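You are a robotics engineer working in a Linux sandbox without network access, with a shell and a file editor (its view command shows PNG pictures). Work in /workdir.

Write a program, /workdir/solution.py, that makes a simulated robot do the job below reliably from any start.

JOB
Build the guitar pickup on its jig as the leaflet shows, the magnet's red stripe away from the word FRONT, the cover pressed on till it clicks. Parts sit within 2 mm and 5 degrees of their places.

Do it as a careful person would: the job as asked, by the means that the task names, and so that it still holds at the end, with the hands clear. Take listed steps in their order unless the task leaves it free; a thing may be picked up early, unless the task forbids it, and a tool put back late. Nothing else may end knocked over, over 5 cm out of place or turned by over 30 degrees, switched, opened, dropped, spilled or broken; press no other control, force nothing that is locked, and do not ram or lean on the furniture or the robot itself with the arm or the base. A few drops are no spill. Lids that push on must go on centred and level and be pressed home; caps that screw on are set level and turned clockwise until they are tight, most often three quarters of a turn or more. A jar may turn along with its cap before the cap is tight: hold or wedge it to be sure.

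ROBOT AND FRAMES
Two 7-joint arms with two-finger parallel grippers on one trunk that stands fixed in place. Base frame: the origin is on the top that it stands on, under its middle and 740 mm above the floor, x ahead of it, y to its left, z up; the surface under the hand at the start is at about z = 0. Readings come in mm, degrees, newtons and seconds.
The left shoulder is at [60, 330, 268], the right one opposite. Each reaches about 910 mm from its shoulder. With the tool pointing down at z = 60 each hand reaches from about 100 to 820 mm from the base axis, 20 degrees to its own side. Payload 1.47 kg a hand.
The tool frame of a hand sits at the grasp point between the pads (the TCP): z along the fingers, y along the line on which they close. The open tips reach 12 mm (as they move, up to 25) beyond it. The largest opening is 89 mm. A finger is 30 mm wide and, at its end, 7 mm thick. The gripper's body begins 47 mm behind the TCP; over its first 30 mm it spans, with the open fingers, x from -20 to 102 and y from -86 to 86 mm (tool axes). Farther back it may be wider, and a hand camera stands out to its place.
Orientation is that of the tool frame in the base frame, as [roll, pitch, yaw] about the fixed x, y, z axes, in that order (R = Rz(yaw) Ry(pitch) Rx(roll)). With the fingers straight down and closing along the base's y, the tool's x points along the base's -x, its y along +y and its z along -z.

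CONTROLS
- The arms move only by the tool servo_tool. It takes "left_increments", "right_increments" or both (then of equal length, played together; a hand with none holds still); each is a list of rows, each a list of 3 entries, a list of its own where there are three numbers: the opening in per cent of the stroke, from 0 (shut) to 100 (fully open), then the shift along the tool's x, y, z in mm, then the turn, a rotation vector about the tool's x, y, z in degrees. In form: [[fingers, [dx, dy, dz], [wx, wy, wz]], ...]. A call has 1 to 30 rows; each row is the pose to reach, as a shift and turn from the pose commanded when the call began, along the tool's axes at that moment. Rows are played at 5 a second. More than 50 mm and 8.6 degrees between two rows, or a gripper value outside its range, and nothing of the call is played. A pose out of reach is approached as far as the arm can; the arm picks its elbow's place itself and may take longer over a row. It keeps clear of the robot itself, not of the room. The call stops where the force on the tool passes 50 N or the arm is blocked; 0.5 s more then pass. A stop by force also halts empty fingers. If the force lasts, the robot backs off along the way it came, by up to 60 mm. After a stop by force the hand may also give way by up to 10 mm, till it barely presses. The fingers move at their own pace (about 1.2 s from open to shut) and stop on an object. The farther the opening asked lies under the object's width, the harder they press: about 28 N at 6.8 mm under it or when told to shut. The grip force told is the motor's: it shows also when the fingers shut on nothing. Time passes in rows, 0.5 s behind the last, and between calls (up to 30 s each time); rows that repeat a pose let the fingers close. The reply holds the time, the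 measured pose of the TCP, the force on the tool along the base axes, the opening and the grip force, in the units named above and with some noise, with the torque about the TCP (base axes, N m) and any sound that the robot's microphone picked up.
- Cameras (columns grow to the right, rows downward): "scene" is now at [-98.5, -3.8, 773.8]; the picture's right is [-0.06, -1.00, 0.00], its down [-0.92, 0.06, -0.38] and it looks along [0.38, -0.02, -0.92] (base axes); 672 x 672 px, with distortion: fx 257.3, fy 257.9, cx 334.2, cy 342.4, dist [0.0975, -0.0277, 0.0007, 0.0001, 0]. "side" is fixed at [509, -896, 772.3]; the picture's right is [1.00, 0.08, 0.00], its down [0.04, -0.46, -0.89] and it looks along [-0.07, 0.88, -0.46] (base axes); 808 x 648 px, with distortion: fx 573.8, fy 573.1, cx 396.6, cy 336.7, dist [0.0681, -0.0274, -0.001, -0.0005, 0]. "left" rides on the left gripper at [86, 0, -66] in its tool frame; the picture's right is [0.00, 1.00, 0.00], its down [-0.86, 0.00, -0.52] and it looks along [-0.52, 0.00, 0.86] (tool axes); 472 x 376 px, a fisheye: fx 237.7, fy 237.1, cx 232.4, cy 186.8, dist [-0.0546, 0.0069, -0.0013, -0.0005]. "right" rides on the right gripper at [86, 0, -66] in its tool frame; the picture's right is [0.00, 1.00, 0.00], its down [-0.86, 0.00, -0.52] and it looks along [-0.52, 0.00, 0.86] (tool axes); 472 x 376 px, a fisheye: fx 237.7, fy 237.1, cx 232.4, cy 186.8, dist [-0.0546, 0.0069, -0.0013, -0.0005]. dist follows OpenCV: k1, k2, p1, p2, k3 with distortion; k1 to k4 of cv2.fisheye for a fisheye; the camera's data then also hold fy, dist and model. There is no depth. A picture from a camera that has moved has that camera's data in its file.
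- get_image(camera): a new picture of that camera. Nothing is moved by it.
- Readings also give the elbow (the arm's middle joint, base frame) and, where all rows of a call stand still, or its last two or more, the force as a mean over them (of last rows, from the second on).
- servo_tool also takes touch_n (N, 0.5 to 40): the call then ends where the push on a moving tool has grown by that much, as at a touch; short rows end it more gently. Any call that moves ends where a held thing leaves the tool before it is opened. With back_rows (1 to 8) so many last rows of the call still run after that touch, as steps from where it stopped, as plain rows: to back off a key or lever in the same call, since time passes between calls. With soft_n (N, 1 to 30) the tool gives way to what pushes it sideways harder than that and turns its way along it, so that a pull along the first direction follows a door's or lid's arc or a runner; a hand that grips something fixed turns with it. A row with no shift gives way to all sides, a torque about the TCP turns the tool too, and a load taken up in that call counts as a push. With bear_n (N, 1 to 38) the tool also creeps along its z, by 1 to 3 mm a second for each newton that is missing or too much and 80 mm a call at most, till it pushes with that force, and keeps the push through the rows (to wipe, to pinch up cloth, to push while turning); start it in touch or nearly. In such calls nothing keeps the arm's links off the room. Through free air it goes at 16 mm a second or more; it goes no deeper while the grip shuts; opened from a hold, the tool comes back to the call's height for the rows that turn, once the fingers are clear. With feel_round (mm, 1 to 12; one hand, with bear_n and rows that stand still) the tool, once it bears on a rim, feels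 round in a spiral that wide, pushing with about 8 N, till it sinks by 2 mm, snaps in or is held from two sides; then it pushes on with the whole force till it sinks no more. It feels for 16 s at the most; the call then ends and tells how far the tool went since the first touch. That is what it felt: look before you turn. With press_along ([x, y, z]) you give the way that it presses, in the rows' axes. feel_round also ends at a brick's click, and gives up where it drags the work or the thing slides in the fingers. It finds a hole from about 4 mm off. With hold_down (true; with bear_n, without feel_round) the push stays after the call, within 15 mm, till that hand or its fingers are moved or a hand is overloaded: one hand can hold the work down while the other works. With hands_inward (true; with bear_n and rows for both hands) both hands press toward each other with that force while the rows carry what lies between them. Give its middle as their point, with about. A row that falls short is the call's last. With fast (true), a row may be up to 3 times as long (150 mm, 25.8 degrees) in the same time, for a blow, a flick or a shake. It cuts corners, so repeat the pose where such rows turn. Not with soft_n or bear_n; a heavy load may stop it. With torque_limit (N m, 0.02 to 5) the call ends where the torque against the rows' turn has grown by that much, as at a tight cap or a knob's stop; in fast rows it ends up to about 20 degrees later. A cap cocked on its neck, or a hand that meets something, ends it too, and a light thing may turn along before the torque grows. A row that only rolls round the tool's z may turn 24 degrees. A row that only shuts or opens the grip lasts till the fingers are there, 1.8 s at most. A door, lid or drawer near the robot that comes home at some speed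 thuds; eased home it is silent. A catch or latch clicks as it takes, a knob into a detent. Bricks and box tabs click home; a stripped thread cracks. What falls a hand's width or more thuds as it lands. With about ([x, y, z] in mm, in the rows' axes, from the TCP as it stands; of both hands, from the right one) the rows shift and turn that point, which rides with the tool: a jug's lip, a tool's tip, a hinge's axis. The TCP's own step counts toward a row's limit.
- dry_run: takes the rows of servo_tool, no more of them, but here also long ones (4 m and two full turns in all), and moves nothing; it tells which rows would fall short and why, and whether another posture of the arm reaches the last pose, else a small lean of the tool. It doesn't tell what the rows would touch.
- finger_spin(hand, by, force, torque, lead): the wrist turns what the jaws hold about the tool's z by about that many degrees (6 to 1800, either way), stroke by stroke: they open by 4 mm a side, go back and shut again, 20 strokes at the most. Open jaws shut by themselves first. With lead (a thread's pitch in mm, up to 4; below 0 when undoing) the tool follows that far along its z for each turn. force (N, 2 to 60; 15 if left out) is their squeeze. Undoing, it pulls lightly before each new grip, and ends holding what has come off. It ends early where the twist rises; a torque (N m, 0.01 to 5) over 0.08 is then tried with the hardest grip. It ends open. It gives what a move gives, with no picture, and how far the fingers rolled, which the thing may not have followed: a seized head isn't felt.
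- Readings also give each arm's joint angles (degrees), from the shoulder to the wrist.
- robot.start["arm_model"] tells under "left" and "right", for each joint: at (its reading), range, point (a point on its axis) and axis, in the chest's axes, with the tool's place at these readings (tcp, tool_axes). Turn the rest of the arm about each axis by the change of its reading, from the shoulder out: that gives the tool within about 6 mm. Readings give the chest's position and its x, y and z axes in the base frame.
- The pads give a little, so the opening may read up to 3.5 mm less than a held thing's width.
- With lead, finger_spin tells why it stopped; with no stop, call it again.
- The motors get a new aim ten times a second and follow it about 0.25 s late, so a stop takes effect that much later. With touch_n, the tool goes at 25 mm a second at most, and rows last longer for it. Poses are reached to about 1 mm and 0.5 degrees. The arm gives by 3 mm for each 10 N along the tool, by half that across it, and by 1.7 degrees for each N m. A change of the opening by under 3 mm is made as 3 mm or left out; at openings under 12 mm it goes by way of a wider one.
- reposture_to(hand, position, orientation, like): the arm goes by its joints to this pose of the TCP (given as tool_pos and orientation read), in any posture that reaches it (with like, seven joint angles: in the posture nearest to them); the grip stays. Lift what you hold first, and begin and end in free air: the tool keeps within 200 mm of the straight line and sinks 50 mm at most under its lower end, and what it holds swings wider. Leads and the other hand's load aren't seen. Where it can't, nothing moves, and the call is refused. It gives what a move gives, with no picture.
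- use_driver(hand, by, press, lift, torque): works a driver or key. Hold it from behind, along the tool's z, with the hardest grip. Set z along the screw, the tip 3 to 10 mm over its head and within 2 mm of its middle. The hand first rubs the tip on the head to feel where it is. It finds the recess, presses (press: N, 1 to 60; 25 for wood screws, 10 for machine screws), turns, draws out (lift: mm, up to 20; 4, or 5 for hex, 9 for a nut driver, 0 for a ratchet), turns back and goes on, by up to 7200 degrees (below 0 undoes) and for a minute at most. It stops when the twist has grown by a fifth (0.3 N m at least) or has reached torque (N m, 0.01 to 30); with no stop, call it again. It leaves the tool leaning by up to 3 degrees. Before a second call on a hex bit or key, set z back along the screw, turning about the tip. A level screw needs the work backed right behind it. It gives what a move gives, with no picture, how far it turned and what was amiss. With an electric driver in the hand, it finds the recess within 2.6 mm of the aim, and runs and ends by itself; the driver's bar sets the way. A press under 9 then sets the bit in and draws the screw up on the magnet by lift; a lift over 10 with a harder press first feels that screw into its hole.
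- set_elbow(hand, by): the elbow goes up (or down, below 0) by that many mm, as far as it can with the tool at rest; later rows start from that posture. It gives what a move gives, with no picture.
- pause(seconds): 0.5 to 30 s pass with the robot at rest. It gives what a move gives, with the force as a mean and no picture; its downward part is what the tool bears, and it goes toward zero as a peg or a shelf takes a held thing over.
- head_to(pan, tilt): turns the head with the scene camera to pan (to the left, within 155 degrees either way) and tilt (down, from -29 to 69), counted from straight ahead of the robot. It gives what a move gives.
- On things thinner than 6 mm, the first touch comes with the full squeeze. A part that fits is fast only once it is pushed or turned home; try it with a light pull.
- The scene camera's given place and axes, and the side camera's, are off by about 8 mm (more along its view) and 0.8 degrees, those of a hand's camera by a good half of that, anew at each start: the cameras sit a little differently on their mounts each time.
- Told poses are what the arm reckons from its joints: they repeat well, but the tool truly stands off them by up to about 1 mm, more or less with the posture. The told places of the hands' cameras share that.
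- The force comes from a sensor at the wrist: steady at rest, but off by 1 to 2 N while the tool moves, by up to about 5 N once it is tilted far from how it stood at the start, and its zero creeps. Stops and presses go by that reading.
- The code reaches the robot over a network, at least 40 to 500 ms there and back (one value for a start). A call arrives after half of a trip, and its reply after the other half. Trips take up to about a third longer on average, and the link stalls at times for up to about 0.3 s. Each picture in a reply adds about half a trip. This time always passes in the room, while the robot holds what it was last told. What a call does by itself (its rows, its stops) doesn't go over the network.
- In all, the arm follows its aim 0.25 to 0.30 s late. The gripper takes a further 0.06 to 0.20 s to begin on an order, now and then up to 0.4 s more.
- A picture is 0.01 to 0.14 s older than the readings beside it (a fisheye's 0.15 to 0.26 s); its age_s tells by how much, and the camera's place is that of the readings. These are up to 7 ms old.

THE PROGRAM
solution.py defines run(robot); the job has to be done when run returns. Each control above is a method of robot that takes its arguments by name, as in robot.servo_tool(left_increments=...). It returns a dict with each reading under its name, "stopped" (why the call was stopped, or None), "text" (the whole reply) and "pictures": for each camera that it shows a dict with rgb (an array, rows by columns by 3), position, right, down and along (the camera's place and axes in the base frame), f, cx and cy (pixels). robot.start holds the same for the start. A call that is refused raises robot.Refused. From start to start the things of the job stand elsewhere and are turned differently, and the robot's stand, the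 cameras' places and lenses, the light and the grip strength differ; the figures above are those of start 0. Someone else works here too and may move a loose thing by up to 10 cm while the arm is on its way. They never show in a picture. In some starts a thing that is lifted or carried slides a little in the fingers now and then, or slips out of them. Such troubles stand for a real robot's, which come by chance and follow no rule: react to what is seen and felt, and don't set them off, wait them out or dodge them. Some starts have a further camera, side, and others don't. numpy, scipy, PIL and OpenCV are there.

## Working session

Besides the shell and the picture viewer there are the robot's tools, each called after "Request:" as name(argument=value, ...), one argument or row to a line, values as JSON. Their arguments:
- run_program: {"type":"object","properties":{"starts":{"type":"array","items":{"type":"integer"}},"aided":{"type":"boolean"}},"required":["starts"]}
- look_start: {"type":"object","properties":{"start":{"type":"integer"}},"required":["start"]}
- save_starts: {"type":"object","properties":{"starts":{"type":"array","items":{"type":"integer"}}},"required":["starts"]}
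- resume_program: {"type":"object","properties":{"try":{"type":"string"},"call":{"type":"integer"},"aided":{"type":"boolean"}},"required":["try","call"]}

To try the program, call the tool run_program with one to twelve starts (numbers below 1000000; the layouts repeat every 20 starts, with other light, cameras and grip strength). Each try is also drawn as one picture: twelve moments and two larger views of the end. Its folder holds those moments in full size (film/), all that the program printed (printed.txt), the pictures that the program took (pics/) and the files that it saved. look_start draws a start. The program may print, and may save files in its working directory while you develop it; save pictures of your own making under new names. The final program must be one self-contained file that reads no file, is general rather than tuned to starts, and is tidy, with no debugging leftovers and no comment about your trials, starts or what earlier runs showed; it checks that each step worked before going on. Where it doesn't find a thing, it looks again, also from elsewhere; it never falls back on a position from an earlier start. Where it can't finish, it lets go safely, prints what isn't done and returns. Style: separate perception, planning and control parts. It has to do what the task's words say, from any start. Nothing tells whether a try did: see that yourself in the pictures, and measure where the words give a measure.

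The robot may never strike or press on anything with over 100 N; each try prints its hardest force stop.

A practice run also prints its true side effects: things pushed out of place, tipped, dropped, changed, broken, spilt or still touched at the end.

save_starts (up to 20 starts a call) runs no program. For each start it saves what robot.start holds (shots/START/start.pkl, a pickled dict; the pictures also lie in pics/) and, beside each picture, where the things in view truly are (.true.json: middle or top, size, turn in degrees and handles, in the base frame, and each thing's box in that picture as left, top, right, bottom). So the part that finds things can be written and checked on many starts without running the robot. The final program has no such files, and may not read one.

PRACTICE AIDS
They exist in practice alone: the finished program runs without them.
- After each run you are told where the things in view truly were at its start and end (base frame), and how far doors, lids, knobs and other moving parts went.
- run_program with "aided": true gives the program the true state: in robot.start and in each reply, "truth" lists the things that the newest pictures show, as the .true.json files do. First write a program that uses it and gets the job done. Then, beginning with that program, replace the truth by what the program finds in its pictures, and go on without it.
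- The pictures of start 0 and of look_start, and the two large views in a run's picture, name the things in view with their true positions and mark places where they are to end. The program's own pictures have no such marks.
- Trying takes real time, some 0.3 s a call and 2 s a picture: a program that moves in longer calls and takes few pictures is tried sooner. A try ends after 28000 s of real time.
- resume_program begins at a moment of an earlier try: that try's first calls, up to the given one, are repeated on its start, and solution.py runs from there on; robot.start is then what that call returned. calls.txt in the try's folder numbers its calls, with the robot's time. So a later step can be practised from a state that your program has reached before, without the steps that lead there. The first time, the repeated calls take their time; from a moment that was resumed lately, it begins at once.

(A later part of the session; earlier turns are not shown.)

Request:
run_program(
  starts=[20,21,22,23,25,26,27,28,29,34],
  aided=true,
)

```text
start 20: the program ran to its end; ended at 644 s after 425 calls; force stops 0; side effects: none; picture: runs/024_start20/film.png
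truly, at the start (base frame, mm): pickup baseplate middle [106.0, 44.0, 16.0], turned -9.0 degrees; bar magnet middle [290.0, 180.0, 20.0], turned 90.0 degrees; black coil bobbin middle [393.0, -1.0, 6.0], turned -63.0 degrees; cream coil bobbin middle [122.0, -39.0, 10.0], turned 69.0 degrees; pickup cover middle [259.0, -136.0, 19.0], turned 103.0 degrees; guitar pickup leaflet middle [544.0, -56.0, 133.0], turned -87.0 degrees; pickup jig middle [245.0, 40.0, 22.0], turned -90.0 degrees; pickup work board middle [245.0, 40.0, 9.0], turned -90.0 degrees; yellow pedal lead middle [264.0, -423.0, 4.0]
truly, at the end (base frame, mm): pickup baseplate middle [245.0, 40.0, 38.0], turned 90.0 degrees; bar magnet middle [245.0, 40.0, 39.0], turned -90.0 degrees; black coil bobbin middle [237.0, 40.0, 47.0], turned 90.0 degrees; cream coil bobbin middle [253.0, 40.0, 47.0], turned -89.0 degrees; pickup cover middle [245.0, 40.0, 45.0], turned 90.0 degrees; yellow pedal lead middle [264.0, -423.0, 4.0]; blue pedal lead middle [264.0, 503.0, 4.0]; green pedal lead middle [264.0, -507.0, 4.0]; yellow patch plug middle [155.0, -402.0, 7.0], turned -90.0 degrees; yellow patch plug middle [155.0, -444.0, 7.0], turned -90.0 degrees; blue patch plug middle [155.0, 482.0, 7.0], turned -90.0 degrees; green patch plug middle [155.0, -486.0, 7.0], turned -90.0 degrees; blue patch plug middle [155.0, 524.0, 7.0], turned -90.0 degrees; green patch plug middle [155.0, -528.0, 7.0], turned -90.0 degrees; red pedal lead middle [264.0, 587.0, 4.0]; red patch plug middle [155.0, 566.0, 7.0], turned -90.0 degrees
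truly, parts that move: drum pad set volume knob turns from 0 (shut) to 270 (open) degrees: 0 at the start, 0 to 0 on the way, 0 at the end
Trying again: the right hand did not get through (stopped in row 9 (right hand): the held thing left the tool; the commanded pose is now the measured one).
Trying again: the right hand did not get through (stopped in row 9 (right hand): the held thing left the tool; the commanded pose is now the measured one).
The pickup is built, and its cover has clicked.

start 21: the program ran to its end; ended at 486 s after 288 calls; force stops 0; side effects: none; picture: runs/024_start21/film.png
truly, at the start (base frame, mm): pickup baseplate middle [192.0, 174.0, 16.0], turned 98.0 degrees; bar magnet middle [340.0, 130.0, 20.0], turned 90.0 degrees; black coil bobbin middle [403.0, -154.0, 15.0], turned -109.0 degrees; cream coil bobbin middle [200.0, -123.0, 15.0], turned 101.0 degrees; pickup cover middle [311.0, -155.0, 19.0], turned 93.0 degrees; guitar pickup leaflet middle [581.0, 59.0, 133.0], turned -85.0 degrees; pickup jig middle [295.0, -10.0, 22.0], turned -90.0 degrees; pickup work board middle [295.0, -10.0, 9.0], turned -90.0 degrees; yellow pedal lead middle [314.0, -473.0, 4.0]; yellow patch plug middle [205.0, -452.0, 7.0], turned -90.0 degrees; blue pedal lead middle [314.0, 453.0, 4.0]
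truly, at the end (base frame, mm): pickup baseplate middle [295.0, -10.0, 38.0], turned 90.0 degrees; bar magnet middle [295.0, -10.0, 39.0], turned -90.0 degrees; black coil bobbin middle [286.0, -10.0, 47.0], turned -90.0 degrees; cream coil bobbin middle [303.0, -10.0, 47.0], turned 90.0 degrees; pickup cover middle [295.0, -10.0, 45.0], turned 89.0 degrees; blue pedal lead middle [314.0, 453.0, 4.0]; yellow pedal lead middle [314.0, -473.0, 4.0]; blue patch plug middle [205.0, 432.0, 7.0], turned -90.0 degrees; yellow patch plug middle [205.0, -452.0, 7.0], turned -90.0 degrees; blue patch plug middle [205.0, 474.0, 7.0], turned -90.0 degrees; yellow patch plug middle [205.0, -494.0, 7.0], turned -90.0 degrees; red pedal lead middle [314.0, 537.0, 4.0]; red patch plug middle [205.0, 516.0, 7.0], turned -90.0 degrees; green patch plug middle [205.0, -536.0, 7.0], turned -90.0 degrees; green pedal lead middle [314.0, -557.0, 4.0]; red patch plug middle [205.0, 558.0, 7.0], turned -90.0 degrees
Trying again: the cover did not come up.
The pickup is built, and its cover has clicked.

start 22: the program ran to its end; ended at 404 s after 566 calls; force stops 0; side effects: none; picture: runs/024_start22/film.png
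truly, at the start (base frame, mm): pickup baseplate middle [113.0, 228.0, 11.0], turned -84.0 degrees; bar magnet middle [290.0, 180.0, 20.0], turned 90.0 degrees; black coil bobbin middle [404.0, 150.0, 6.0], turned 42.0 degrees; cream coil bobbin middle [156.0, -131.0, 15.0], turned 21.0 degrees; pickup cover middle [243.0, -132.0, 19.0], turned -56.0 degrees; guitar pickup leaflet middle [548.0, 63.0, 133.0], turned -89.0 degrees; pickup jig middle [245.0, 40.0, 22.0], turned -90.0 degrees; pickup work board middle [245.0, 40.0, 9.0], turned -90.0 degrees; blue pedal lead middle [264.0, 503.0, 4.0]; drum pad set volume knob middle [761.0, -220.0, 84.0], turned to 0.0 degrees (shut 0.0, open 270.0); blue patch plug middle [155.0, 482.0, 7.0], turned -90.0 degrees; red pedal lead middle [264.0, 587.0, 4.0]; blue patch plug middle [155.0, 524.0, 7.0], turned -90.0 degrees; red patch plug middle [155.0, 566.0, 7.0], turned -90.0 degrees
truly, at the end (base frame, mm): pickup baseplate middle [113.0, 228.0, 11.0], turned -84.0 degrees; bar magnet middle [290.0, 180.0, 20.0], turned 90.0 degrees; black coil bobbin middle [404.0, 150.0, 6.0], turned 42.0 degrees; cream coil bobbin middle [156.0, -131.0, 15.0], turned 21.0 degrees; pickup cover middle [243.0, -132.0, 19.0], turned -56.0 degrees; yellow pedal lead middle [264.0, -423.0, 4.0]; blue pedal lead middle [264.0, 503.0, 4.0]; green pedal lead middle [264.0, -507.0, 4.0]; yellow patch plug middle [155.0, -402.0, 7.0], turned -90.0 degrees; yellow patch plug middle [155.0, -444.0, 7.0], turned -90.0 degrees; blue patch plug middle [155.0, 482.0, 7.0], turned -90.0 degrees; green patch plug middle [155.0, -486.0, 7.0], turned -90.0 degrees; blue patch plug middle [155.0, 524.0, 7.0], turned -90.0 degrees; green patch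 plug middle [155.0, -528.0, 7.0], turned -90.0 degrees; red pedal lead middle [264.0, 587.0, 4.0]; red patch plug middle [155.0, 566.0, 7.0], turned -90.0 degrees
truly, parts that move: drum pad set volume knob turns from 0 (shut) to 270 (open) degrees: 0 at the start, 0 to 0 on the way, 0 at the end
Trying again: the baseplate lies out of the hands' reach.
Trying again: the baseplate lies out of the hands' reach.
Trying again: the baseplate lies out of the hands' reach.
Trying again: the baseplate lies out of the hands' reach.
Trying again: the baseplate lies out of the hands' reach.
Trying again: the baseplate lies out of the hands' reach.
Trying again: the baseplate lies out of the hands' reach.
Trying again: the baseplate lies out of the hands' reach.
Trying again: the baseplate lies out of the hands' reach.
Trying again: the baseplate lies out of the hands' reach.
Gave up, as the baseplate could not be fitted. Not done: the baseplate is not fitted, the magnet is not fitted, the black bobbin is not fitted, the cream bobbin is not fitted, the cover is not fitted, the cover is not pressed home.

start 23: the program ran to its end; ended at 522 s after 287 calls; force stops 0; side effects: none; picture: runs/024_start23/film.png
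truly, at the start (base frame, mm): pickup baseplate middle [189.0, 96.0, 16.0], turned -2.0 degrees; bar magnet middle [340.0, 230.0, 20.0], turned 90.0 degrees; black coil bobbin middle [378.0, 230.0, 15.0], turned 110.0 degrees; cream coil bobbin middle [259.0, -127.0, 12.0], turned 23.0 degrees; pickup cover middle [297.0, -28.0, 19.0], turned 45.0 degrees; guitar pickup leaflet middle [576.0, 51.0, 133.0], turned -81.0 degrees; blue pedal lead middle [314.0, 553.0, 4.0]; pickup jig middle [295.0, 90.0, 22.0], turned -90.0 degrees; pickup work board middle [295.0, 90.0, 9.0], turned -90.0 degrees; blue patch plug middle [205.0, 532.0, 7.0], turned -90.0 degrees; red pedal lead middle [314.0, 637.0, 4.0]; blue patch plug middle [205.0, 574.0, 7.0], turned -90.0 degrees; red patch plug middle [205.0, 616.0, 7.0], turned -90.0 degrees
truly, at the end (base frame, mm): pickup baseplate middle [295.0, 90.0, 38.0], turned -90.0 degrees; bar magnet middle [295.0, 89.0, 39.0], turned -90.0 degrees; black coil bobbin middle [287.0, 90.0, 47.0], turned 90.0 degrees; cream coil bobbin middle [303.0, 90.0, 47.0], turned -91.0 degrees; pickup cover middle [295.0, 90.0, 45.0], turned -90.0 degrees; green pedal lead middle [314.0, -457.0, 4.0]; yellow pedal lead middle [314.0, -373.0, 4.0]; green patch plug middle [205.0, -436.0, 7.0], turned -90.0 degrees; yellow patch plug middle [205.0, -394.0, 7.0], turned -90.0 degrees; green patch plug middle [205.0, -478.0, 7.0], turned -90.0 degrees; yellow patch plug middle [205.0, -352.0, 7.0], turned -90.0 degrees; blue patch plug middle [205.0, 532.0, 7.0], turned -90.0 degrees; blue pedal lead middle [314.0, 553.0, 4.0]; blue patch plug middle [205.0, 574.0, 7.0], turned -90.0 degrees; red patch plug middle [205.0, 616.0, 7.0], turned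 -90.0 degrees; red pedal lead middle [314.0, 637.0, 4.0]
The pickup is built, and its cover has clicked.

start 25: the program ran to its end; ended at 640 s after 374 calls; force stops 0; side effects: none; picture: runs/024_start25/film.png
truly, at the start (base frame, mm): pickup baseplate middle [232.0, 161.0, 20.0], turned -127.0 degrees; bar magnet middle [340.0, 130.0, 20.0], turned 90.0 degrees; black coil bobbin middle [433.0, -100.0, 6.0], turned -63.0 degrees; cream coil bobbin middle [158.0, 103.0, 6.0], turned -64.0 degrees; pickup cover middle [312.0, -210.0, 19.0], turned 146.0 degrees; guitar pickup leaflet middle [592.0, -20.0, 133.0], turned -94.0 degrees; pickup jig middle [295.0, -10.0, 22.0], turned -90.0 degrees; pickup work board middle [295.0, -10.0, 9.0], turned -90.0 degrees; blue pedal lead middle [314.0, 453.0, 4.0]; blue patch plug middle [205.0, 432.0, 7.0], turned -90.0 degrees; red pedal lead middle [314.0, 537.0, 4.0]; blue patch plug middle [205.0, 474.0, 7.0], turned -90.0 degrees
truly, at the end (base frame, mm): pickup baseplate middle [295.0, -10.0, 38.0], turned -90.0 degrees; bar magnet middle [326.0, 48.0, 30.0], turned -73.0 degrees; black coil bobbin middle [245.0, -138.0, 15.0], turned -90.0 degrees; cream coil bobbin middle [158.0, 103.0, 6.0], turned -64.0 degrees; pickup cover middle [312.0, -210.0, 19.0], turned 146.0 degrees; blue pedal lead middle [314.0, 453.0, 4.0]; yellow pedal lead middle [314.0, -473.0, 4.0]; blue patch plug middle [205.0, 432.0, 7.0], turned -90.0 degrees; yellow patch plug middle [205.0, -452.0, 7.0], turned -90.0 degrees; blue patch plug middle [205.0, 474.0, 7.0], turned -90.0 degrees; yellow patch plug middle [205.0, -494.0, 7.0], turned -90.0 degrees; red pedal lead middle [314.0, 537.0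, 4.0]; red patch plug middle [205.0, 516.0, 7.0], turned -90.0 degrees; green pedal lead middle [314.0, -557.0, 4.0]; green patch plug middle [205.0, -536.0, 7.0], turned -90.0 degrees; red patch plug middle [205.0, 558.0, 7.0], turned -90.0 degrees
truly, parts that move: drum pad set volume knob turns from 0 (shut) to 270 (open) degrees: 0 at the start, 0 to 0 on the way, 0 at the end; drum pad set power switch turns from 0 (shut) to 36 (open) degrees: -0 at the start, -0 to -0 on the way, -0 at the end; snare pad slides from 0 (shut) to 3 (open) mm: -0 at the start, -0 to -0 on the way, -0 at the end
Trying again: the fingers missed the magnet.
Trying again: the right hand did not get through (stopped in row 3 (right hand): the held thing left the tool; the commanded pose is now the measured one).
Trying again: the fingers missed the magnet.
solution.py:1549: UserWarning: Gimbal lock detected. Setting third angle to zero since it is not possible to uniquely determine all angles.
  if after: after(r,*a,**k)
Trying again: the fingers missed the magnet.
Trying again: the magnet lies out of the hands' reach.
Trying again: the magnet lies out of the hands' reach.
Trying again: the magnet lies out of the hands' reach.
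Trying again: the magnet cannot be made out.
Gave up, as the magnet could not be fitted. Not done: the magnet is not fitted, the black bobbin is not fitted, the cream bobbin is not fitted, the cover is not fitted, the cover is not pressed home.

start 26: the program ran to its end; ended at 504 s after 305 calls; force stops 0; side effects: none; picture: runs/024_start26/film.png
truly, at the start (base frame, mm): pickup baseplate middle [257.0, 217.0, 20.0], turned 145.0 degrees; bar magnet middle [340.0, 180.0, 20.0], turned 90.0 degrees; black coil bobbin middle [445.0, 166.0, 6.0], turned 53.0 degrees; cream coil bobbin middle [170.0, -75.0, 11.0], turned -147.0 degrees; pickup cover middle [281.0, -130.0, 19.0], turned -29.0 degrees; guitar pickup leaflet middle [607.0, -14.0, 133.0], turned -88.0 degrees; pickup jig middle [295.0, 40.0, 22.0], turned -90.0 degrees; pickup work board middle [295.0, 40.0, 9.0], turned -90.0 degrees; blue pedal lead middle [314.0, 503.0, 4.0]; blue patch plug middle [205.0, 482.0, 7.0], turned -90.0 degrees; drum pad set volume knob middle [811.0, -220.0, 84.0], turned to 0.0 degrees (shut 0.0, open 270.0); blue patch plug middle [205.0, 524.0, 7.0], turned -90.0 degrees; yellow pedal lead middle [314.0, -423.0, 4.0]; red pedal lead middle [314.0, 587.0, 4.0]
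truly, at the end (base frame, mm): pickup baseplate middle [295.0, 40.0, 38.0], turned 90.0 degrees; bar magnet middle [295.0, 40.0, 39.0], turned -90.0 degrees; black coil bobbin middle [287.0, 40.0, 47.0], turned 90.0 degrees; cream coil bobbin middle [303.0, 40.0, 47.0], turned -89.0 degrees; pickup cover middle [295.0, 40.0, 45.0], turned -90.0 degrees; yellow pedal lead middle [314.0, -423.0, 4.0]; yellow patch plug middle [205.0, -402.0, 7.0], turned -90.0 degrees; yellow patch plug middle [205.0, -444.0, 7.0], turned -90.0 degrees; green pedal lead middle [314.0, -507.0, 4.0]; blue pedal lead middle [314.0, 503.0, 4.0]; green patch plug middle [205.0, -486.0, 7.0], turned -90.0 degrees; blue patch plug middle [205.0, 482.0, 7.0], turned -90.0 degrees; green patch plug middle [205.0, -528.0, 7.0], turned -90.0 degrees; blue patch plug middle [205.0, 524.0, 7.0], turned -90.0 degrees; red patch plug middle [205.0, 566.0, 7.0], turned -90.0 degrees; red pedal lead middle [314.0, 587.0, 4.0]
truly, parts that move: drum pad set volume knob turns from 0 (shut) to 270 (open) degrees: 0 at the start, 0 to 0 on the way, 0 at the end
The pickup is built, and its cover has clicked.

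start 27: the program ran to its end; ended at 577 s after 315 calls; force stops 0; side effects: none; picture: runs/024_start27/film.png
truly, at the start (base frame, mm): pickup baseplate middle [209.0, 136.0, 20.0], turned 104.0 degrees; bar magnet middle [340.0, 130.0, 20.0], turned 90.0 degrees; black coil bobbin middle [387.0, -185.0, 15.0], turned -89.0 degrees; cream coil bobbin middle [189.0, -51.0, 15.0], turned -92.0 degrees; pickup cover middle [293.0, -150.0, 19.0], turned -90.0 degrees; guitar pickup leaflet middle [563.0, -102.0, 133.0], turned -100.0 degrees; pickup jig middle [295.0, -10.0, 22.0], turned -90.0 degrees; pickup work board middle [295.0, -10.0, 9.0], turned -90.0 degrees; yellow pedal lead middle [314.0, -473.0, 4.0]; yellow patch plug middle [205.0, -452.0, 7.0], turned -90.0 degrees; blue pedal lead middle [314.0, 453.0, 4.0]
truly, at the end (base frame, mm): pickup baseplate middle [295.0, -10.0, 38.0], turned 90.0 degrees; bar magnet middle [295.0, -10.0, 39.0], turned -90.0 degrees; black coil bobbin middle [287.0, -10.0, 47.0], turned -90.0 degrees; cream coil bobbin middle [303.0, -11.0, 47.0], turned -89.0 degrees; pickup cover middle [295.0, -10.0, 45.0], turned -91.0 degrees; blue pedal lead middle [314.0, 453.0, 4.0]; yellow pedal lead middle [314.0, -473.0, 4.0]; blue patch plug middle [205.0, 432.0, 7.0], turned -90.0 degrees; yellow patch plug middle [205.0, -452.0, 7.0], turned -90.0 degrees; blue patch plug middle [205.0, 474.0, 7.0], turned -90.0 degrees; yellow patch plug middle [205.0, -494.0, 7.0], turned -90.0 degrees; red pedal lead middle [314.0, 537.0, 4.0]; red patch plug middle [205.0, 516.0, 7.0], turned -90.0 degrees; green patch plug middle [205.0, -536.0, 7.0], turned -90.0 degrees; green pedal lead middle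 [314.0, -557.0, 4.0]; red patch plug middle [205.0, 558.0, 7.0], turned -90.0 degrees
The pickup is built, and its cover has clicked.

start 28: the program ran to its end; ended at 471 s after 297 calls; force stops 0; side effects: none; picture: runs/024_start28/film.png
truly, at the start (base frame, mm): pickup baseplate middle [181.0, -17.0, 16.0], turned -3.0 degrees; bar magnet middle [340.0, 130.0, 20.0], turned 90.0 degrees; black coil bobbin middle [445.0, 88.0, 6.0], turned -130.0 degrees; cream coil bobbin middle [166.0, -97.0, 7.0], turned 81.0 degrees; pickup cover middle [293.0, -150.0, 19.0], turned -90.0 degrees; guitar pickup leaflet middle [608.0, 5.0, 133.0], turned -89.0 degrees; pickup jig middle [295.0, -10.0, 22.0], turned -90.0 degrees; pickup work board middle [295.0, -10.0, 9.0], turned -90.0 degrees
truly, at the end (base frame, mm): pickup baseplate middle [295.0, -10.0, 38.0], turned -90.0 degrees; bar magnet middle [295.0, -11.0, 39.0], turned -90.0 degrees; black coil bobbin middle [287.0, -11.0, 47.0], turned -90.0 degrees; cream coil bobbin middle [303.0, -10.0, 47.0], turned 90.0 degrees; pickup cover middle [295.0, -10.0, 45.0], turned -89.0 degrees; blue pedal lead middle [314.0, 453.0, 4.0]; yellow pedal lead middle [314.0, -473.0, 4.0]; blue patch plug middle [205.0, 432.0, 7.0], turned -90.0 degrees; yellow patch plug middle [205.0, -452.0, 7.0], turned -90.0 degrees; blue patch plug middle [205.0, 474.0, 7.0], turned -90.0 degrees; yellow patch plug middle [205.0, -494.0, 7.0], turned -90.0 degrees; red pedal lead middle [314.0, 537.0, 4.0]; red patch plug middle [205.0, 516.0, 7.0], turned -90.0 degrees; green patch plug middle [205.0, -536.0, 7.0], turned -90.0 degrees; green pedal lead middle [314.0, -557.0, 4.0]; red patch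 plug middle [205.0, 558.0, 7.0], turned -90.0 degrees
The pickup is built, and its cover has clicked.

start 29: the program ran to its end; ended at 445 s after 298 calls; force stops 0; side effects: none; picture: runs/024_start29/film.png
truly, at the start (base frame, mm): pickup baseplate middle [156.0, 56.0, 16.0], turned -129.0 degrees; bar magnet middle [340.0, 230.0, 20.0], turned 90.0 degrees; black coil bobbin middle [438.0, 0.0, 6.0], turned -96.0 degrees; cream coil bobbin middle [313.0, -136.0, 6.0], turned 24.0 degrees; pickup cover middle [283.0, -37.0, 19.0], turned 16.0 degrees; guitar pickup leaflet middle [586.0, 68.0, 133.0], turned -93.0 degrees; pickup jig middle [295.0, 90.0, 22.0], turned -90.0 degrees; pickup work board middle [295.0, 90.0, 9.0], turned -90.0 degrees; yellow pedal lead middle [314.0, -373.0, 4.0]; yellow patch plug middle [205.0, -352.0, 7.0], turned -90.0 degrees
truly, at the end (base frame, mm): pickup baseplate middle [295.0, 90.0, 38.0], turned 90.0 degrees; bar magnet middle [295.0, 90.0, 39.0], turned -90.0 degrees; black coil bobbin middle [288.0, 90.0, 47.0], turned 90.0 degrees; cream coil bobbin middle [303.0, 90.0, 47.0], turned 90.0 degrees; pickup cover middle [295.0, 90.0, 45.0], turned 90.0 degrees; green pedal lead middle [314.0, -457.0, 4.0]; yellow pedal lead middle [314.0, -373.0, 4.0]; green patch plug middle [205.0, -436.0, 7.0], turned -90.0 degrees; yellow patch plug middle [205.0, -394.0, 7.0], turned -90.0 degrees; green patch plug middle [205.0, -478.0, 7.0], turned -90.0 degrees; yellow patch plug middle [205.0, -352.0, 7.0], turned -90.0 degrees; blue patch plug middle [205.0, 532.0, 7.0], turned -90.0 degrees; blue pedal lead middle [314.0, 553.0, 4.0]; blue patch plug middle [205.0, 574.0, 7.0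], turned -90.0 degrees; red patch plug middle [205.0, 616.0, 7.0], turned -90.0 degrees; red pedal lead middle [314.0, 637.0, 4.0]
truly, parts that move: drum pad set volume knob turns from 0 (shut) to 270 (open) degrees: 0 at the start, 0 to 0 on the way, 0 at the end; teal box back wall turns from 90 (shut) to 0 (open) degrees: -0 at the start, -0 to -0 on the way, -0 at the end
The pickup is built, and its cover has clicked.

start 34: the program ran to its end; ended at 530 s after 322 calls; force stops 0; side effects: none; picture: runs/024_start34/film.png
truly, at the start (base frame, mm): pickup baseplate middle [87.0, 71.0, 16.0], turned 22.0 degrees; bar magnet middle [240.0, 180.0, 20.0], turned 90.0 degrees; black coil bobbin middle [355.0, -38.0, 6.0], turned -110.0 degrees; cream coil bobbin middle [145.0, -133.0, 15.0], turned -107.0 degrees; pickup cover middle [193.0, -100.0, 19.0], turned -90.0 degrees; guitar pickup leaflet middle [493.0, -16.0, 133.0], turned -89.0 degrees; pickup jig middle [195.0, 40.0, 22.0], turned -90.0 degrees; pickup work board middle [195.0, 40.0, 9.0], turned -90.0 degrees; drum pad set volume knob middle [711.0, -220.0, 84.0], turned to 0.0 degrees (shut 0.0, open 270.0); blue pedal lead middle [214.0, 503.0, 4.0]; yellow pedal lead middle [214.0, -423.0, 4.0]
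truly, at the end (base frame, mm): pickup baseplate middle [195.0, 40.0, 38.0], turned -90.0 degrees; bar magnet middle [195.0, 40.0, 39.0], turned -90.0 degrees; black coil bobbin middle [187.0, 40.0, 47.0], turned -90.0 degrees; cream coil bobbin middle [203.0, 40.0, 47.0], turned 90.0 degrees; pickup cover middle [195.0, 40.0, 45.0], turned -90.0 degrees; yellow pedal lead middle [214.0, -423.0, 4.0]; green pedal lead middle [214.0, -507.0, 4.0]; blue pedal lead middle [214.0, 503.0, 4.0]; yellow patch plug middle [105.0, -402.0, 7.0], turned -90.0 degrees; yellow patch plug middle [105.0, -444.0, 7.0], turned -90.0 degrees; red pedal lead middle [214.0, 587.0, 4.0]; green patch plug middle [105.0, -486.0, 7.0], turned -90.0 degrees; blue patch plug middle [105.0, 482.0, 7.0], turned -90.0 degrees; green patch plug middle [105.0, -528.0, 7.0], turned -90.0 degrees; blue patch plug middle [105.0, 524.0, 7.0], turned -90.0 degrees; red patch plug middle [105.0, 566.0, 7.0], turned -90.0 degrees
truly, parts that move: drum pad set volume knob turns from 0 (shut) to 270 (open) degrees: 0 at the start, 0 to 0 on the way, 0 at the end
The pickup is built, and its cover has clicked.
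```

```bash
cd /workdir; python dev/sm.py 024
```

```text
024_start20 OK l:bas* r:bas r:bas* r:bas* r:bas l:mag l:bla l:cre* l:cre l:cov mag [ 0.64 -0.15  0.51] dry 2 bear 1 [425 554s] END t 644.0
    [98 223s] play right stopped stopped in row 9 (right hand): the held thing left the tool; the commanded pose is now the measured one heard None [ 231.5 68.8 71.6 -179.6 -0.4 89.5] [ 0.1 -0.1 -0.1]
    >>> Trying again: the right hand did not get through (stopped in row 9 (right hand): the held thing left the tool; the commanded pose is now the measured one).
    [107 233s] measure baseplate False [22, 23] [231.4 68.6 43.1 -0.2 0. -90.5] [0.15, 0.1] true [224.0, 96.0, 32.0] y-98.0 t12
    [107 233s] find baseplate [231.4 68.63 53.1 ]
    [133 270s] play right stopped stopped in row 9 (right hand): the held thing left the tool; the commanded pose is now the measured one heard None [215.2 122.4 69.1 173.7 6.3 47.5] [ 0.2 0.1 -0.1]
    >>> Trying again: the right hand did not get through (stopped in row 9 (right hand): the held thing left the tool; the commanded pose is now the measured one).
    [317 468s] lower True [-1.76 0.22 -5.6 -0.31 0.04 -0.15] [1.9 0.3 2.7] 57.6
024_start21 OK r:bas r:mag r:bla r:cre r:cov r:cov mag [0.21 0.47 0.17] dry 0 bear 1 [288 442s] END t 486.0
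    [146 282s] follow True 32 [ 1.9 0.3 23.2 -178.7 0.2 -90.7] unbound [ 0.8 0.3 24. -177.3 0.3 -90.6] side [ 1.7 0.3 23.2 -178.4 0.2 -90.8] 0.91 true [288.0, -9.0, 61.0] y-88.0 t1 was [ 1.000e-01 6.000e-
    [223 375s] play right stopped stopped in row 9 (right hand): the held thing left the tool; the commanded pose is now the measured one heard None [ 311.1 -155.4 69.5 -179.9 0.1 92.8] [ 0.2 -0.1 0. ]
    >>> Trying again: the cover did not come up.
024_start22 FAIL  mag dry 420 bear 0 [566 817s] END t 401.3
    >>> Trying again: the baseplate lies out of the hands' reach.
    >>> Trying again: the baseplate lies out of the hands' reach.
    >>> Trying again: the baseplate lies out of the hands' reach.
    >>> Trying again: the baseplate lies out of the hands' reach.
    >>> Trying again: the baseplate lies out of the hands' reach.
    >>> Trying again: the baseplate lies out of the hands' reach.
    >>> Trying again: the baseplate lies out of the hands' reach.
    >>> Trying again: the baseplate lies out of the hands' reach.
    >>> Trying again: the baseplate lies out of the hands' reach.
    >>> Trying again: the baseplate lies out of the hands' reach.
    >>> Gave up, as the baseplate could not be fitted. Not done: the baseplate is not fitted, the magnet is not fitted, the black bobbin is not fitted, the cream bobbin is not fitted, the cover is not fit
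024_start23 OK r:bas l:mag l:bla l:cre l:cov mag [0.03 1.07 0.98] dry 0 bear 1 [287 457s] END t 521.8
    [154 305s] lower True [ 0.63 -0.05 -9.59 -0.11 0.04 0.3 ] [0.5 0.9 4.8] 57.7
    [161 310s] lower True [ 0.44 0.38 -9.6 -0.1 0.04 -0.12] [0.3 1.2 3.9] 57.7
024_start25 FAIL r:bas r:mag r:mag r:bla* r:mag* r:mag* r:bla* mag dry 38 bear 0 [374 584s] END t 639.6
    >>> Trying again: the fingers missed the magnet.
    [123 251s] play right stopped stopped in row 3 (right hand): the held thing left the tool; the commanded pose is now the measured one heard None [300.5 10. 81.9 179.9 0.2 -63.5] [-0.2 0. 0.3]
    >>> Trying again: the right hand did not get through (stopped in row 3 (right hand): the held thing left the tool; the commanded pose is now the measured one).
    [132 262s] measure magnet False [28, 29] [300.3 9.9 55. 0.1 0.2 -64.2] [0.15, 0.21] true [326.0, 48.0, 30.0] y-73.0 t180
    [132 262s] find magnet [300.26 9.92 57.39]
    >>> Trying again: the fingers missed the magnet.
    >>> Trying again: the fingers missed the magnet.
    [244 428s] missing ['magnet'] 47
    [244 428s] find magnet [409.42 -86.29 5.27]
    >>> Trying again: the magnet lies out of the hands' reach.
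    >>> Trying again: the magnet lies out of the hands' reach.
    >>> Trying again: the magnet lies out of the hands' reach.
    [314 508s] measure magnet False [58, 59] [ 569.1 -174.2 17.4 -64.8 -34. 127.6] [0.0, 0.15] true [326.0, 48.0, 30.0] y-73.0 t180
    [314 508s] find magnet [ 567.75 -175.95 18.21]
024_start26 OK r:bas l:mag l:bla l:cre* l:cre l:cov mag [ 0.31  0.3  -0.63] dry 4 bear 1 [305 476s] END t 504.4
024_start27 OK r:bas l:mag r:bla r:cre r:cov mag [ 0.31 -0.01  0.71] dry 21 bear 1 [315 525s] END t 576.3
    [155 318s] measure black bobbin False [28, 29] [ 388.1 -184.6 9. -0.7 -0.1 91.8] [0.04, 0.05] true [364.0, -119.0, 15.0] y-86.0 t0
    [155 318s] find black bobbin [ 388.02 -184.58 14.32]
    [228 448s] lower True [ 0.39 -0.49 -9.67 -0.3 0.04 -0.29] [-0.7 -0.3 3.6] 57.5
    [307 519s] play right stopped stopped in row 5 (right hand): the held thing left the tool; the commanded pose is now the measured one heard None [295.8 -10.2 85.3 180. 0.3 90.2] [-0.1 0.5 -0.6]
024_start28 OK l:bas l:mag l:bla l:cre* l:cre l:cov mag [-0.03 -0.09 -0.8 ] dry 0 bear 2 [297 481s] END t 471.1
    [289 475s] play left stopped stopped in row 6 (left hand): the held thing left the tool; the commanded pose is now the measured one heard None [293.8 -9.6 85.7 179.9 0.1 -89.1] [-0.1 0.1 0. ]
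024_start29 OK l:bas l:mag l:bla l:cre* l:cre l:cov mag [ 0.42  0.13 -1.07] dry 2 bear 1 [298 445s] END t 445.2
024_start34 OK r:bas* r:bas l:mag r:bla l:cre l:cov mag [ 0.17 -0.39 -0.53] dry 4 bear 1 [322 496s] END t 529.6
    [252 396s] measure cover False [46, 47] [ 192.7 -100.1 10. -0.2 -0.7 90. ] [0.0, 0.0] true [269.0, -100.0, 19.0] y-90.0 t0
    [252 396s] find cover [ 192.66 -100.2 19.27]
```

```bash
cd /workdir/dev; wc -l p*.py d3.py; cat build.sh; cat p1_geometry.py p2_models.py
```

```text
  166 p1_geometry.py
  181 p2_models.py
  182 p3_vision.py
  337 p3b_search.py
  234 p4_planning.py
  431 p5_control.py
   67 d3.py
 1598 total
#!/bin/bash
cd /workdir/dev; cat p1_geometry.py p2_models.py p3_vision.py p3b_search.py p4_planning.py p5_control.py $1 > ../solution.py; python -c "import ast;ast.parse(open('/workdir/solution.py').read())"
"""Builds a guitar pickup on its jig: baseplate, magnet, two bobbins and the cover.

The parts are found and measured by fitting their shapes to the edges in the pictures of the hand
cameras, which are calibrated on the jig. Lengths are in mm and angles in degrees; a pose is a 4 x 4 matrix.
"""
import itertools
import math
from dataclasses import dataclass, field, replace
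from functools import cached_property

import cv2
import numpy as np
from numpy.linalg import inv, norm
from scipy.spatial.transform import Rotation


class Trouble(Exception):
    """A step did not go as planned."""


# ======================================================================================== geometry

def frame(rotation, position):
    pose = np.eye(4)
    pose[:3, :3], pose[:3, 3] = rotation, position
    return pose


def twist(x=0.0, y=0.0, z=0.0, rx=0.0, ry=0.0, rz=0.0):
    """The pose with this shift and this rotation vector."""
    return frame(cv2.Rodrigues(np.radians([float(rx), ry, rz]))[0], [x, y, z])


def untwist(pose):
    return np.r_[pose[:3, 3], Rotation.from_matrix(pose[:3, :3]).as_rotvec(degrees=True)]


def apply(pose, points):
    """The points carried by a pose, or by each of a stack of poses."""
    return points @ pose[..., :3, :3].swapaxes(-1, -2) + (pose[:3, 3] if pose.ndim == 2 else pose[:, None, :3, 3])


def wrap(angle):
    return (angle + 180.0) % 360.0 - 180.0


def heading(pose):
    return math.degrees(math.atan2(pose[1, 0], pose[0, 0]))


def tilt(pose):
    """The angle between a pose's z axis and straight up."""
    return math.degrees(math.acos(np.clip(pose[2, 2], -1, 1)))


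def gap(a, b):
    """Distance and angle between two poses."""
    change = untwist(inv(a) @ b)
    return norm(change[:3]), norm(change[3:])


def pointing_down(x, y, z, yaw):
    """The tool pose with the fingers straight down and the camera standing out towards yaw."""
    return twist(x, y, z, rz=yaw) @ twist(rx=180)


def corners(boxes):
    """The corner points of boxes that are each given by their lowest and highest corner."""
    return np.array([point for box in np.reshape(boxes, (-1, 2, 3)) for point in itertools.product(*box.T)])


def rectangle(length, width, x=0.0, y=0.0):
    return np.array([[-1, -1], [1, -1], [1, 1], [-1, 1]]) * [length / 2, width / 2] + [x, y]


def rounded(length, width, radius, steps, x=0.0, y=0.0):
    centres = rectangle(length - 2 * radius, width - 2 * radius, x, y)
    angles = np.radians(180 + 90 * np.arange(4)[:, None] + np.linspace(0, 90, steps + 1))
    outline = (centres[:, None] + radius * np.stack([np.cos(angles), np.sin(angles)], -1)).reshape(-1, 2)
    return outline[norm(outline - np.roll(outline, 1, 0), axis=1) > 1e-6]


def circle(radius, x, y):
    return rounded(2 * radius, 2 * radius, radius, 2, x, y)


class Shape:
    """A rigid thing made of upright convex prisms, with sample points along its edges and on its colours."""

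    UP = np.array([0.0, 0.0, 1.0])

    def __init__(self, spacing=1.2):
        self.spacing = spacing
        self.solids, self.boxes, self.patches = [], np.zeros((0, 2, 3)), {}
        self.points, self.tangents = np.zeros((0, 3)), np.zeros((0, 3))
        self.faces, self.crease = np.zeros((0, 2, 3)), np.zeros(0, bool)

    @property
    def bounds(self):
        return np.array([self.boxes[:, 0].min(0), self.boxes[:, 1].max(0)])

    @property
    def middle(self):
        return self.bounds.mean(0)

    def paint(self, colour, xs, ys, zs, face):
        """Notes the colour at a grid of points on a face."""
        patch = np.array([[point, face] for point in itertools.product(xs, ys, zs)], float)
        self.patches[colour] = np.vstack([self.patches.get(colour, patch[:0]), patch])

    def edge(self, start, end, faces, crease):
        """Adds an edge between two faces; unless it is a crease it only shows as an outline."""
        length = norm(end - start)
        count = max(1, round(length / self.spacing))
        along = (np.arange(count)[:, None] + 0.5) / count
        self.points = np.vstack([self.points, start + along * (end - start)])
        self.tangents = np.vstack([self.tangents, np.tile((end - start) / length, (count, 1))])
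        self.faces = np.vstack([self.faces, np.tile(faces, (count, 1, 1))])
        self.crease = np.r_[self.crease, [crease] * count]

    @staticmethod
    def outward(outline):
        step = np.roll(outline, -1, 0) - outline
        return np.c_[step[:, 1], -step[:, 0], np.zeros(len(step))] / norm(step, axis=1)[:, None]

    def rim(self, outline, z, face, crease=False, sides=None):
        sides = self.outward(outline) if sides is None else np.broadcast_to(sides, (len(outline), 3))
        for start, end, side in zip(outline, np.roll(outline, -1, 0), sides):
            self.edge(np.r_[start, z], np.r_[end, z], [face, side], crease)

    def mark(self, outline, z, face=UP):
        self.rim(outline, z, face, True, face)

    def solid(self, outline, low, high):
        sides = self.outward(outline)
        self.solids.append((np.vstack([sides, self.UP, -self.UP]), np.r_[(sides[:, :2] * outline).sum(1), high, -low]))
        self.boxes = np.vstack([self.boxes, [[[*outline.min(0), low], [*outline.max(0), high]]]])

    def prism(self, outline, low, high, crease=False):
        self.solid(outline, low, high)
        self.rim(outline, high, self.UP, crease)
        self.rim(outline, low, -self.UP, crease)
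        if high - low > 3:
            self.uprights(outline, low, high)

    def uprights(self, outline, low, high):
        sides = self.outward(outline)
        for corner, before, after in zip(outline, np.roll(sides, 1, 0), sides):
            self.edge(np.r_[corner, low + 0.7], np.r_[corner, high - 0.7], [before, after], False)

    def hides(self, points, eye):
        """Which of the points this shape hides from the eye; all in the shape's own frame."""
        hidden = np.zeros(len(points), bool)
        for normals, offsets in self.solids:
            rate = (eye - points) @ normals.T
            cross = (offsets - 0.08 - points @ normals.T) / np.where(rate == 0, 1e-9, rate)
            hidden |= np.where(rate < 0, cross, 0).max(1) < np.where(rate >= 0, cross, 1).min(1)
        return hidden

    def showing(self, eye):
        """Which edge points show from the eye."""
        facing = ((eye - self.points)[:, None] * self.faces).sum(2) > 0
        shown = np.where(self.crease, facing.any(1), facing[:, 0] != facing[:, 1])
        shown[shown] = ~self.hides(self.points[shown], eye)
        return shown


# ======================================================================================== the things
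# Each frame has x along the thing, z up and its origin under the middle. The jig's FRONT is at its -y.

BOARD_TOP = 9.0
JIG_BODY, JIG_PAD = 18.0, 26.0
PLATE_TOP, SPACER_TOP, PIN_TOP = 9.3, 14.2, 21.4
PIN_X, PIN_Y = 19.2, 7.9
BOBBIN_TOP = 10.6
LEAFLET_SLOPE = 33.0
FULL_OPENING = 88.9
CAMERA = np.array([86.0, 0.0, -66.0])
SIGNS = (-1, 1)
UP = Shape.UP
ALONG = (-20, -10, 0, 10, 20)

# Mean and spread of log green, log red/green and log green/blue, with the grey board as the unit.
COLOURS = {
    "wood": ((0.25, 0.23, 0.35), (0.25, 0.05, 0.15)),
    "red": ((-0.95, 1.40, 0.25), (0.45, 0.35, 0.35)),
    "black": ((-1.70, 0.00, 0.00), (0.70, 0.20, 0.30)),
    "copper": ((-1.30, 0.85, 1.20), (0.80, 0.25, 0.60)),
    "cream": ((0.42, 0.11, 0.23), (0.30, 0.05, 0.09)),
    "gold": ((-0.40, 0.27, 1.75), (0.60, 0.12, 0.50)),
}


def board_shape():
    shape = Shape(6.0)
    shape.solid(rectangle(420, 220), 0, BOARD_TOP)
    shape.mark(rectangle(420, 220), BOARD_TOP)
    return shape


def jig_shape():
    shape = Shape(2.5)
    shape.prism(rectangle(129.4, 79.2), 0.25, JIG_BODY - 1.1, crease=True)
    shape.solid(rectangle(48, 26.2), JIG_BODY - 1.1, JIG_PAD - 0.6)
    shape.rim(rectangle(48, 26.2), JIG_PAD - 0.6, UP, crease=True)
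    return shape


def baseplate_shape():
    shape = Shape()
    shape.prism(rounded(59.9, 31.9, 2.5, 2), 8, PLATE_TOP)
    for end in SIGNS:
        shape.prism(rectangle(13, 12, 35.95 * end), 0, 1.2)
        shape.solid(rectangle(1.2, 12, 29.4 * end), 0, PLATE_TOP)
        shape.solid(rectangle(1.6, 10, 26.6 * end), PLATE_TOP, PLATE_TOP + 3)
        for side in SIGNS:
            shape.prism(rectangle(13.05, 8.8, 20.5 * end, 10.2 * side), PLATE_TOP, SPACER_TOP, crease=True)
            shape.prism(circle(1.1, PIN_X * end, PIN_Y * side), SPACER_TOP, PIN_TOP - 1.4)
            shape.paint("wood", (16 * end, 24 * end), (8 * side, 12 * side), [SPACER_TOP], UP)
            shape.paint("wood", (17 * end, 24 * end), [14.6 * side], [SPACER_TOP - 2.2], (0, side, 0))
    return shape


def magnet_shape():
    shape = Shape()
    shape.prism(rectangle(49.7, 10.3), 0.1, 4.6)
    shape.mark(rectangle(47.5, 4.55, 0, 2.8), 4.6)
    shape.paint("red", ALONG, [2.8], [4.6], UP)
    shape.paint("black", ALONG, [-2.6], [4.6], UP)
    shape.paint("black", ALONG, (-2.6, 2.6), [0.1], -UP)
    for side in SIGNS:
        shape.paint("black", ALONG, [5.15 * side], [2.2], (0, side, 0))
    return shape


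def bobbin_shape(colour):
    shape = Shape()
    flange, coil = rounded(58, 15.1, 7.55, 6), rounded(56.2, 13.3, 6.65, 6)
    shape.prism(flange, 0, 1.3)
    shape.prism(coil, 1.3, BOBBIN_TOP - 1)
    shape.prism(flange, BOBBIN_TOP - 1, BOBBIN_TOP)
    for pole in range(6):
        shape.mark(circle(2.4, 9.6 * (pole - 2.5), 0), BOBBIN_TOP + 0.4)
    shape.paint(colour, ALONG, (-4.8, 4.8), [BOBBIN_TOP], UP)
    shape.paint(colour, ALONG, (-4.8, 4.8), [0], -UP)
    for side in SIGNS:
        shape.paint("copper", ALONG, [6.65 * side], [5.4], (0, side, 0))
    return shape


def cover_shape():
    shape = Shape(1.5)
    outside, inside, window = rounded(63.6, 35.6, 3.3, 3), rounded(61.1, 32.9, 2, 2), rounded(55.2, 26.3, 3, 3)
    shape.rim(outside, 18.3, UP)
    shape.rim(outside, 0.2, -UP)
    shape.uprights(outside, 0, 18.5)
    shape.rim(window, 18.75, UP, True, -Shape.outward(window))
    shape.rim(inside, 0, -UP, False, -Shape.outward(inside))
    for side in SIGNS:
        shape.solid(rectangle(59, 1.2, 0, 17.1 * side), 0.3, 18.3)
        shape.solid(rectangle(1, 31, 31.2 * side, 0), 0.3, 18.3)
        shape.solid(rectangle(59, 4.4, 0, 15.4 * side), 17.6, 18.3)
        shape.solid(rectangle(4, 31, 29.6 * side, 0), 17.6, 18.3)
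        shape.paint("gold", ALONG, [15.4 * side], [18.7], UP)
        shape.paint("gold", ALONG, [17.8 * side], (5, 13), (0, side, 0))
        shape.paint("gold", [31.8 * side], (-8, 8), (5, 13), (side, 0, 0))
    return shape


def tip_reach(opening):
    """How far the finger tips lie beyond the TCP; they swing on an arc as they close."""
    return math.sqrt(52.0 ** 2 - (opening / 2 - 10) ** 2) - 26.5


def hand_boxes(opening):
    """The hand as boxes (low corner, high corner) in the tool frame."""
    tip, pad = tip_reach(opening), opening / 2
    boxes = [((-26, -58, -80), (26, 58, -47)), ((-39, -58, -125), (39, 58, -80)), ((-45, -45, -290), (45, 45, -125)),
             ((-63, -20, -122), (-39, 20, -78)), ((66, -17, -100), (103, 17, -55)), ((39, -7, -125), (70, 7, -85))]
    finger = [((-15, pad, tip - 44), (15, pad + 7, tip)), ((-9, pad + 7, tip - 44), (9, pad + 15, tip - 10)),
              ((-15, pad, -47), (15, pad + 26, tip - 40)), ((-9, pad, -85), (9, max(62, pad + 42), -42))]
    for (x0, y0, z0), (x1, y1, z1) in finger:
        boxes += [((x0, y0, z0), (x1, y1, z1)), ((x0, -y1, z0), (x1, -y0, z1))]
    return np.array(boxes, float)


def hand_shape(opening, margin=1.0):
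    """What of the hand can hide things from its own camera."""
    shape = Shape()
    for low, high in hand_boxes(opening):
        if high[0] < 40:
            shape.solid(rectangle(*(high - low + 2 * margin)[:2], *(high + low)[:2] / 2), low[2], high[2] + margin)
    return shape


@dataclass
class Grip:
    """A way to pinch a part: across it (yaw 0) or from end to end (yaw 90), at a height in the part."""
    yaw: float
    width: float
    height: float
    depths: tuple
    shifts: tuple = (0, -8, 8)

    def tool(self, flip, depth, shift, lean=0.0):
        """The tool in the part's frame, with the tips depth past the pinch and shifted along the pads."""
        along_pads = twist(z=self.height, rz=self.yaw) @ twist(ry=lean) @ twist(shift)
        return along_pads @ pointing_down(0, 0, tip_reach(self.width) - depth, flip)


@dataclass(eq=False)
class Part:
    """A part with its seat on the baseplate (that of the baseplate is on the jig).

    It meets its guides entry above the seat, and has passed their tips when it is less than slack above it.
    It sits right if it is seen within the tolerance (shift and turn) of its seat.
    """
    name: str
    shape: Shape
    seat: np.ndarray
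    entry: float
    slack: float
    fitting_grips: list
    other_grips: list
    turns: tuple = (0, 180)
    tolerance: tuple = (1.9, 1.9, 2.4, 9, 2.5, 3.5)


BOARD, JIG = board_shape(), jig_shape()
BOBBIN_GRIPS = [Grip(0, 15.1, 5.3, (3.5, 2), (0, -9, 9, -18, 18, -27, 27)), Grip(90, 58, 5.3, (3, 0), (0, -11, 11))]
BASEPLATE = Part("baseplate", baseplate_shape(), twist(z=JIG_BODY), 9, 2.5,
                 [Grip(0, 31.9, 8.6, (4.6, 3), (0, -6, 6, -12, 12))],
                 [Grip(90, 60, 8.6, (4.6, 3)), Grip(90, 84.9, 0.6, (4, 2))])
MAGNET = Part("magnet", magnet_shape(), twist(z=PLATE_TOP), 12.5, 3.9,
              [Grip(0, 10.3, 2.4, (0.4,), (0,))], [Grip(90, 49.7, 2.4, (1.2, 0.4))], (0,), (1.8, 1.5, 1.3, 9, 1.7, 3))
BLACK = Part("black bobbin", bobbin_shape("black"), twist(0, -PIN_Y, SPACER_TOP), 7.5, 3.5,
             [Grip(90, 58, 5.3, (3, 1, -1), (0, -4, 4, -7, 7))], BOBBIN_GRIPS)
CREAM = Part("cream bobbin", bobbin_shape("cream"), twist(0, PIN_Y, SPACER_TOP), 11, 3.5,
             [Grip(90, 58, 5.3, (3, 1, -1), (5, -5, 8, -8))], BOBBIN_GRIPS)
COVER = Part("cover", cover_shape(), twist(z=7.9), 17.5, 3.5,
             [Grip(0, 35.6, 12, (5, 2), (0, -6, 6)), Grip(90, 63.6, 12, (5, 2), (0,))], [])
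PARTS = (BASEPLATE, MAGNET, BLACK, CREAM, COVER)

MAGNET_REST = np.array([[(-18, -4, -8), (18, 4, 0)]], float)
MAST = np.array([[(-100, -25, 0), (52, 25, 55)], [(-100, -43, 0), (44, 43, 55)], [(-100, -51, 0), (25, 51, 55)],
                 [(-100, -28, 55), (78, 28, 100)], [(-100, -22, 100), (30, 22, 700)]], float)
TABLE = np.array([[(-500, -900, -100), (900, 900, 0)]], float)
```

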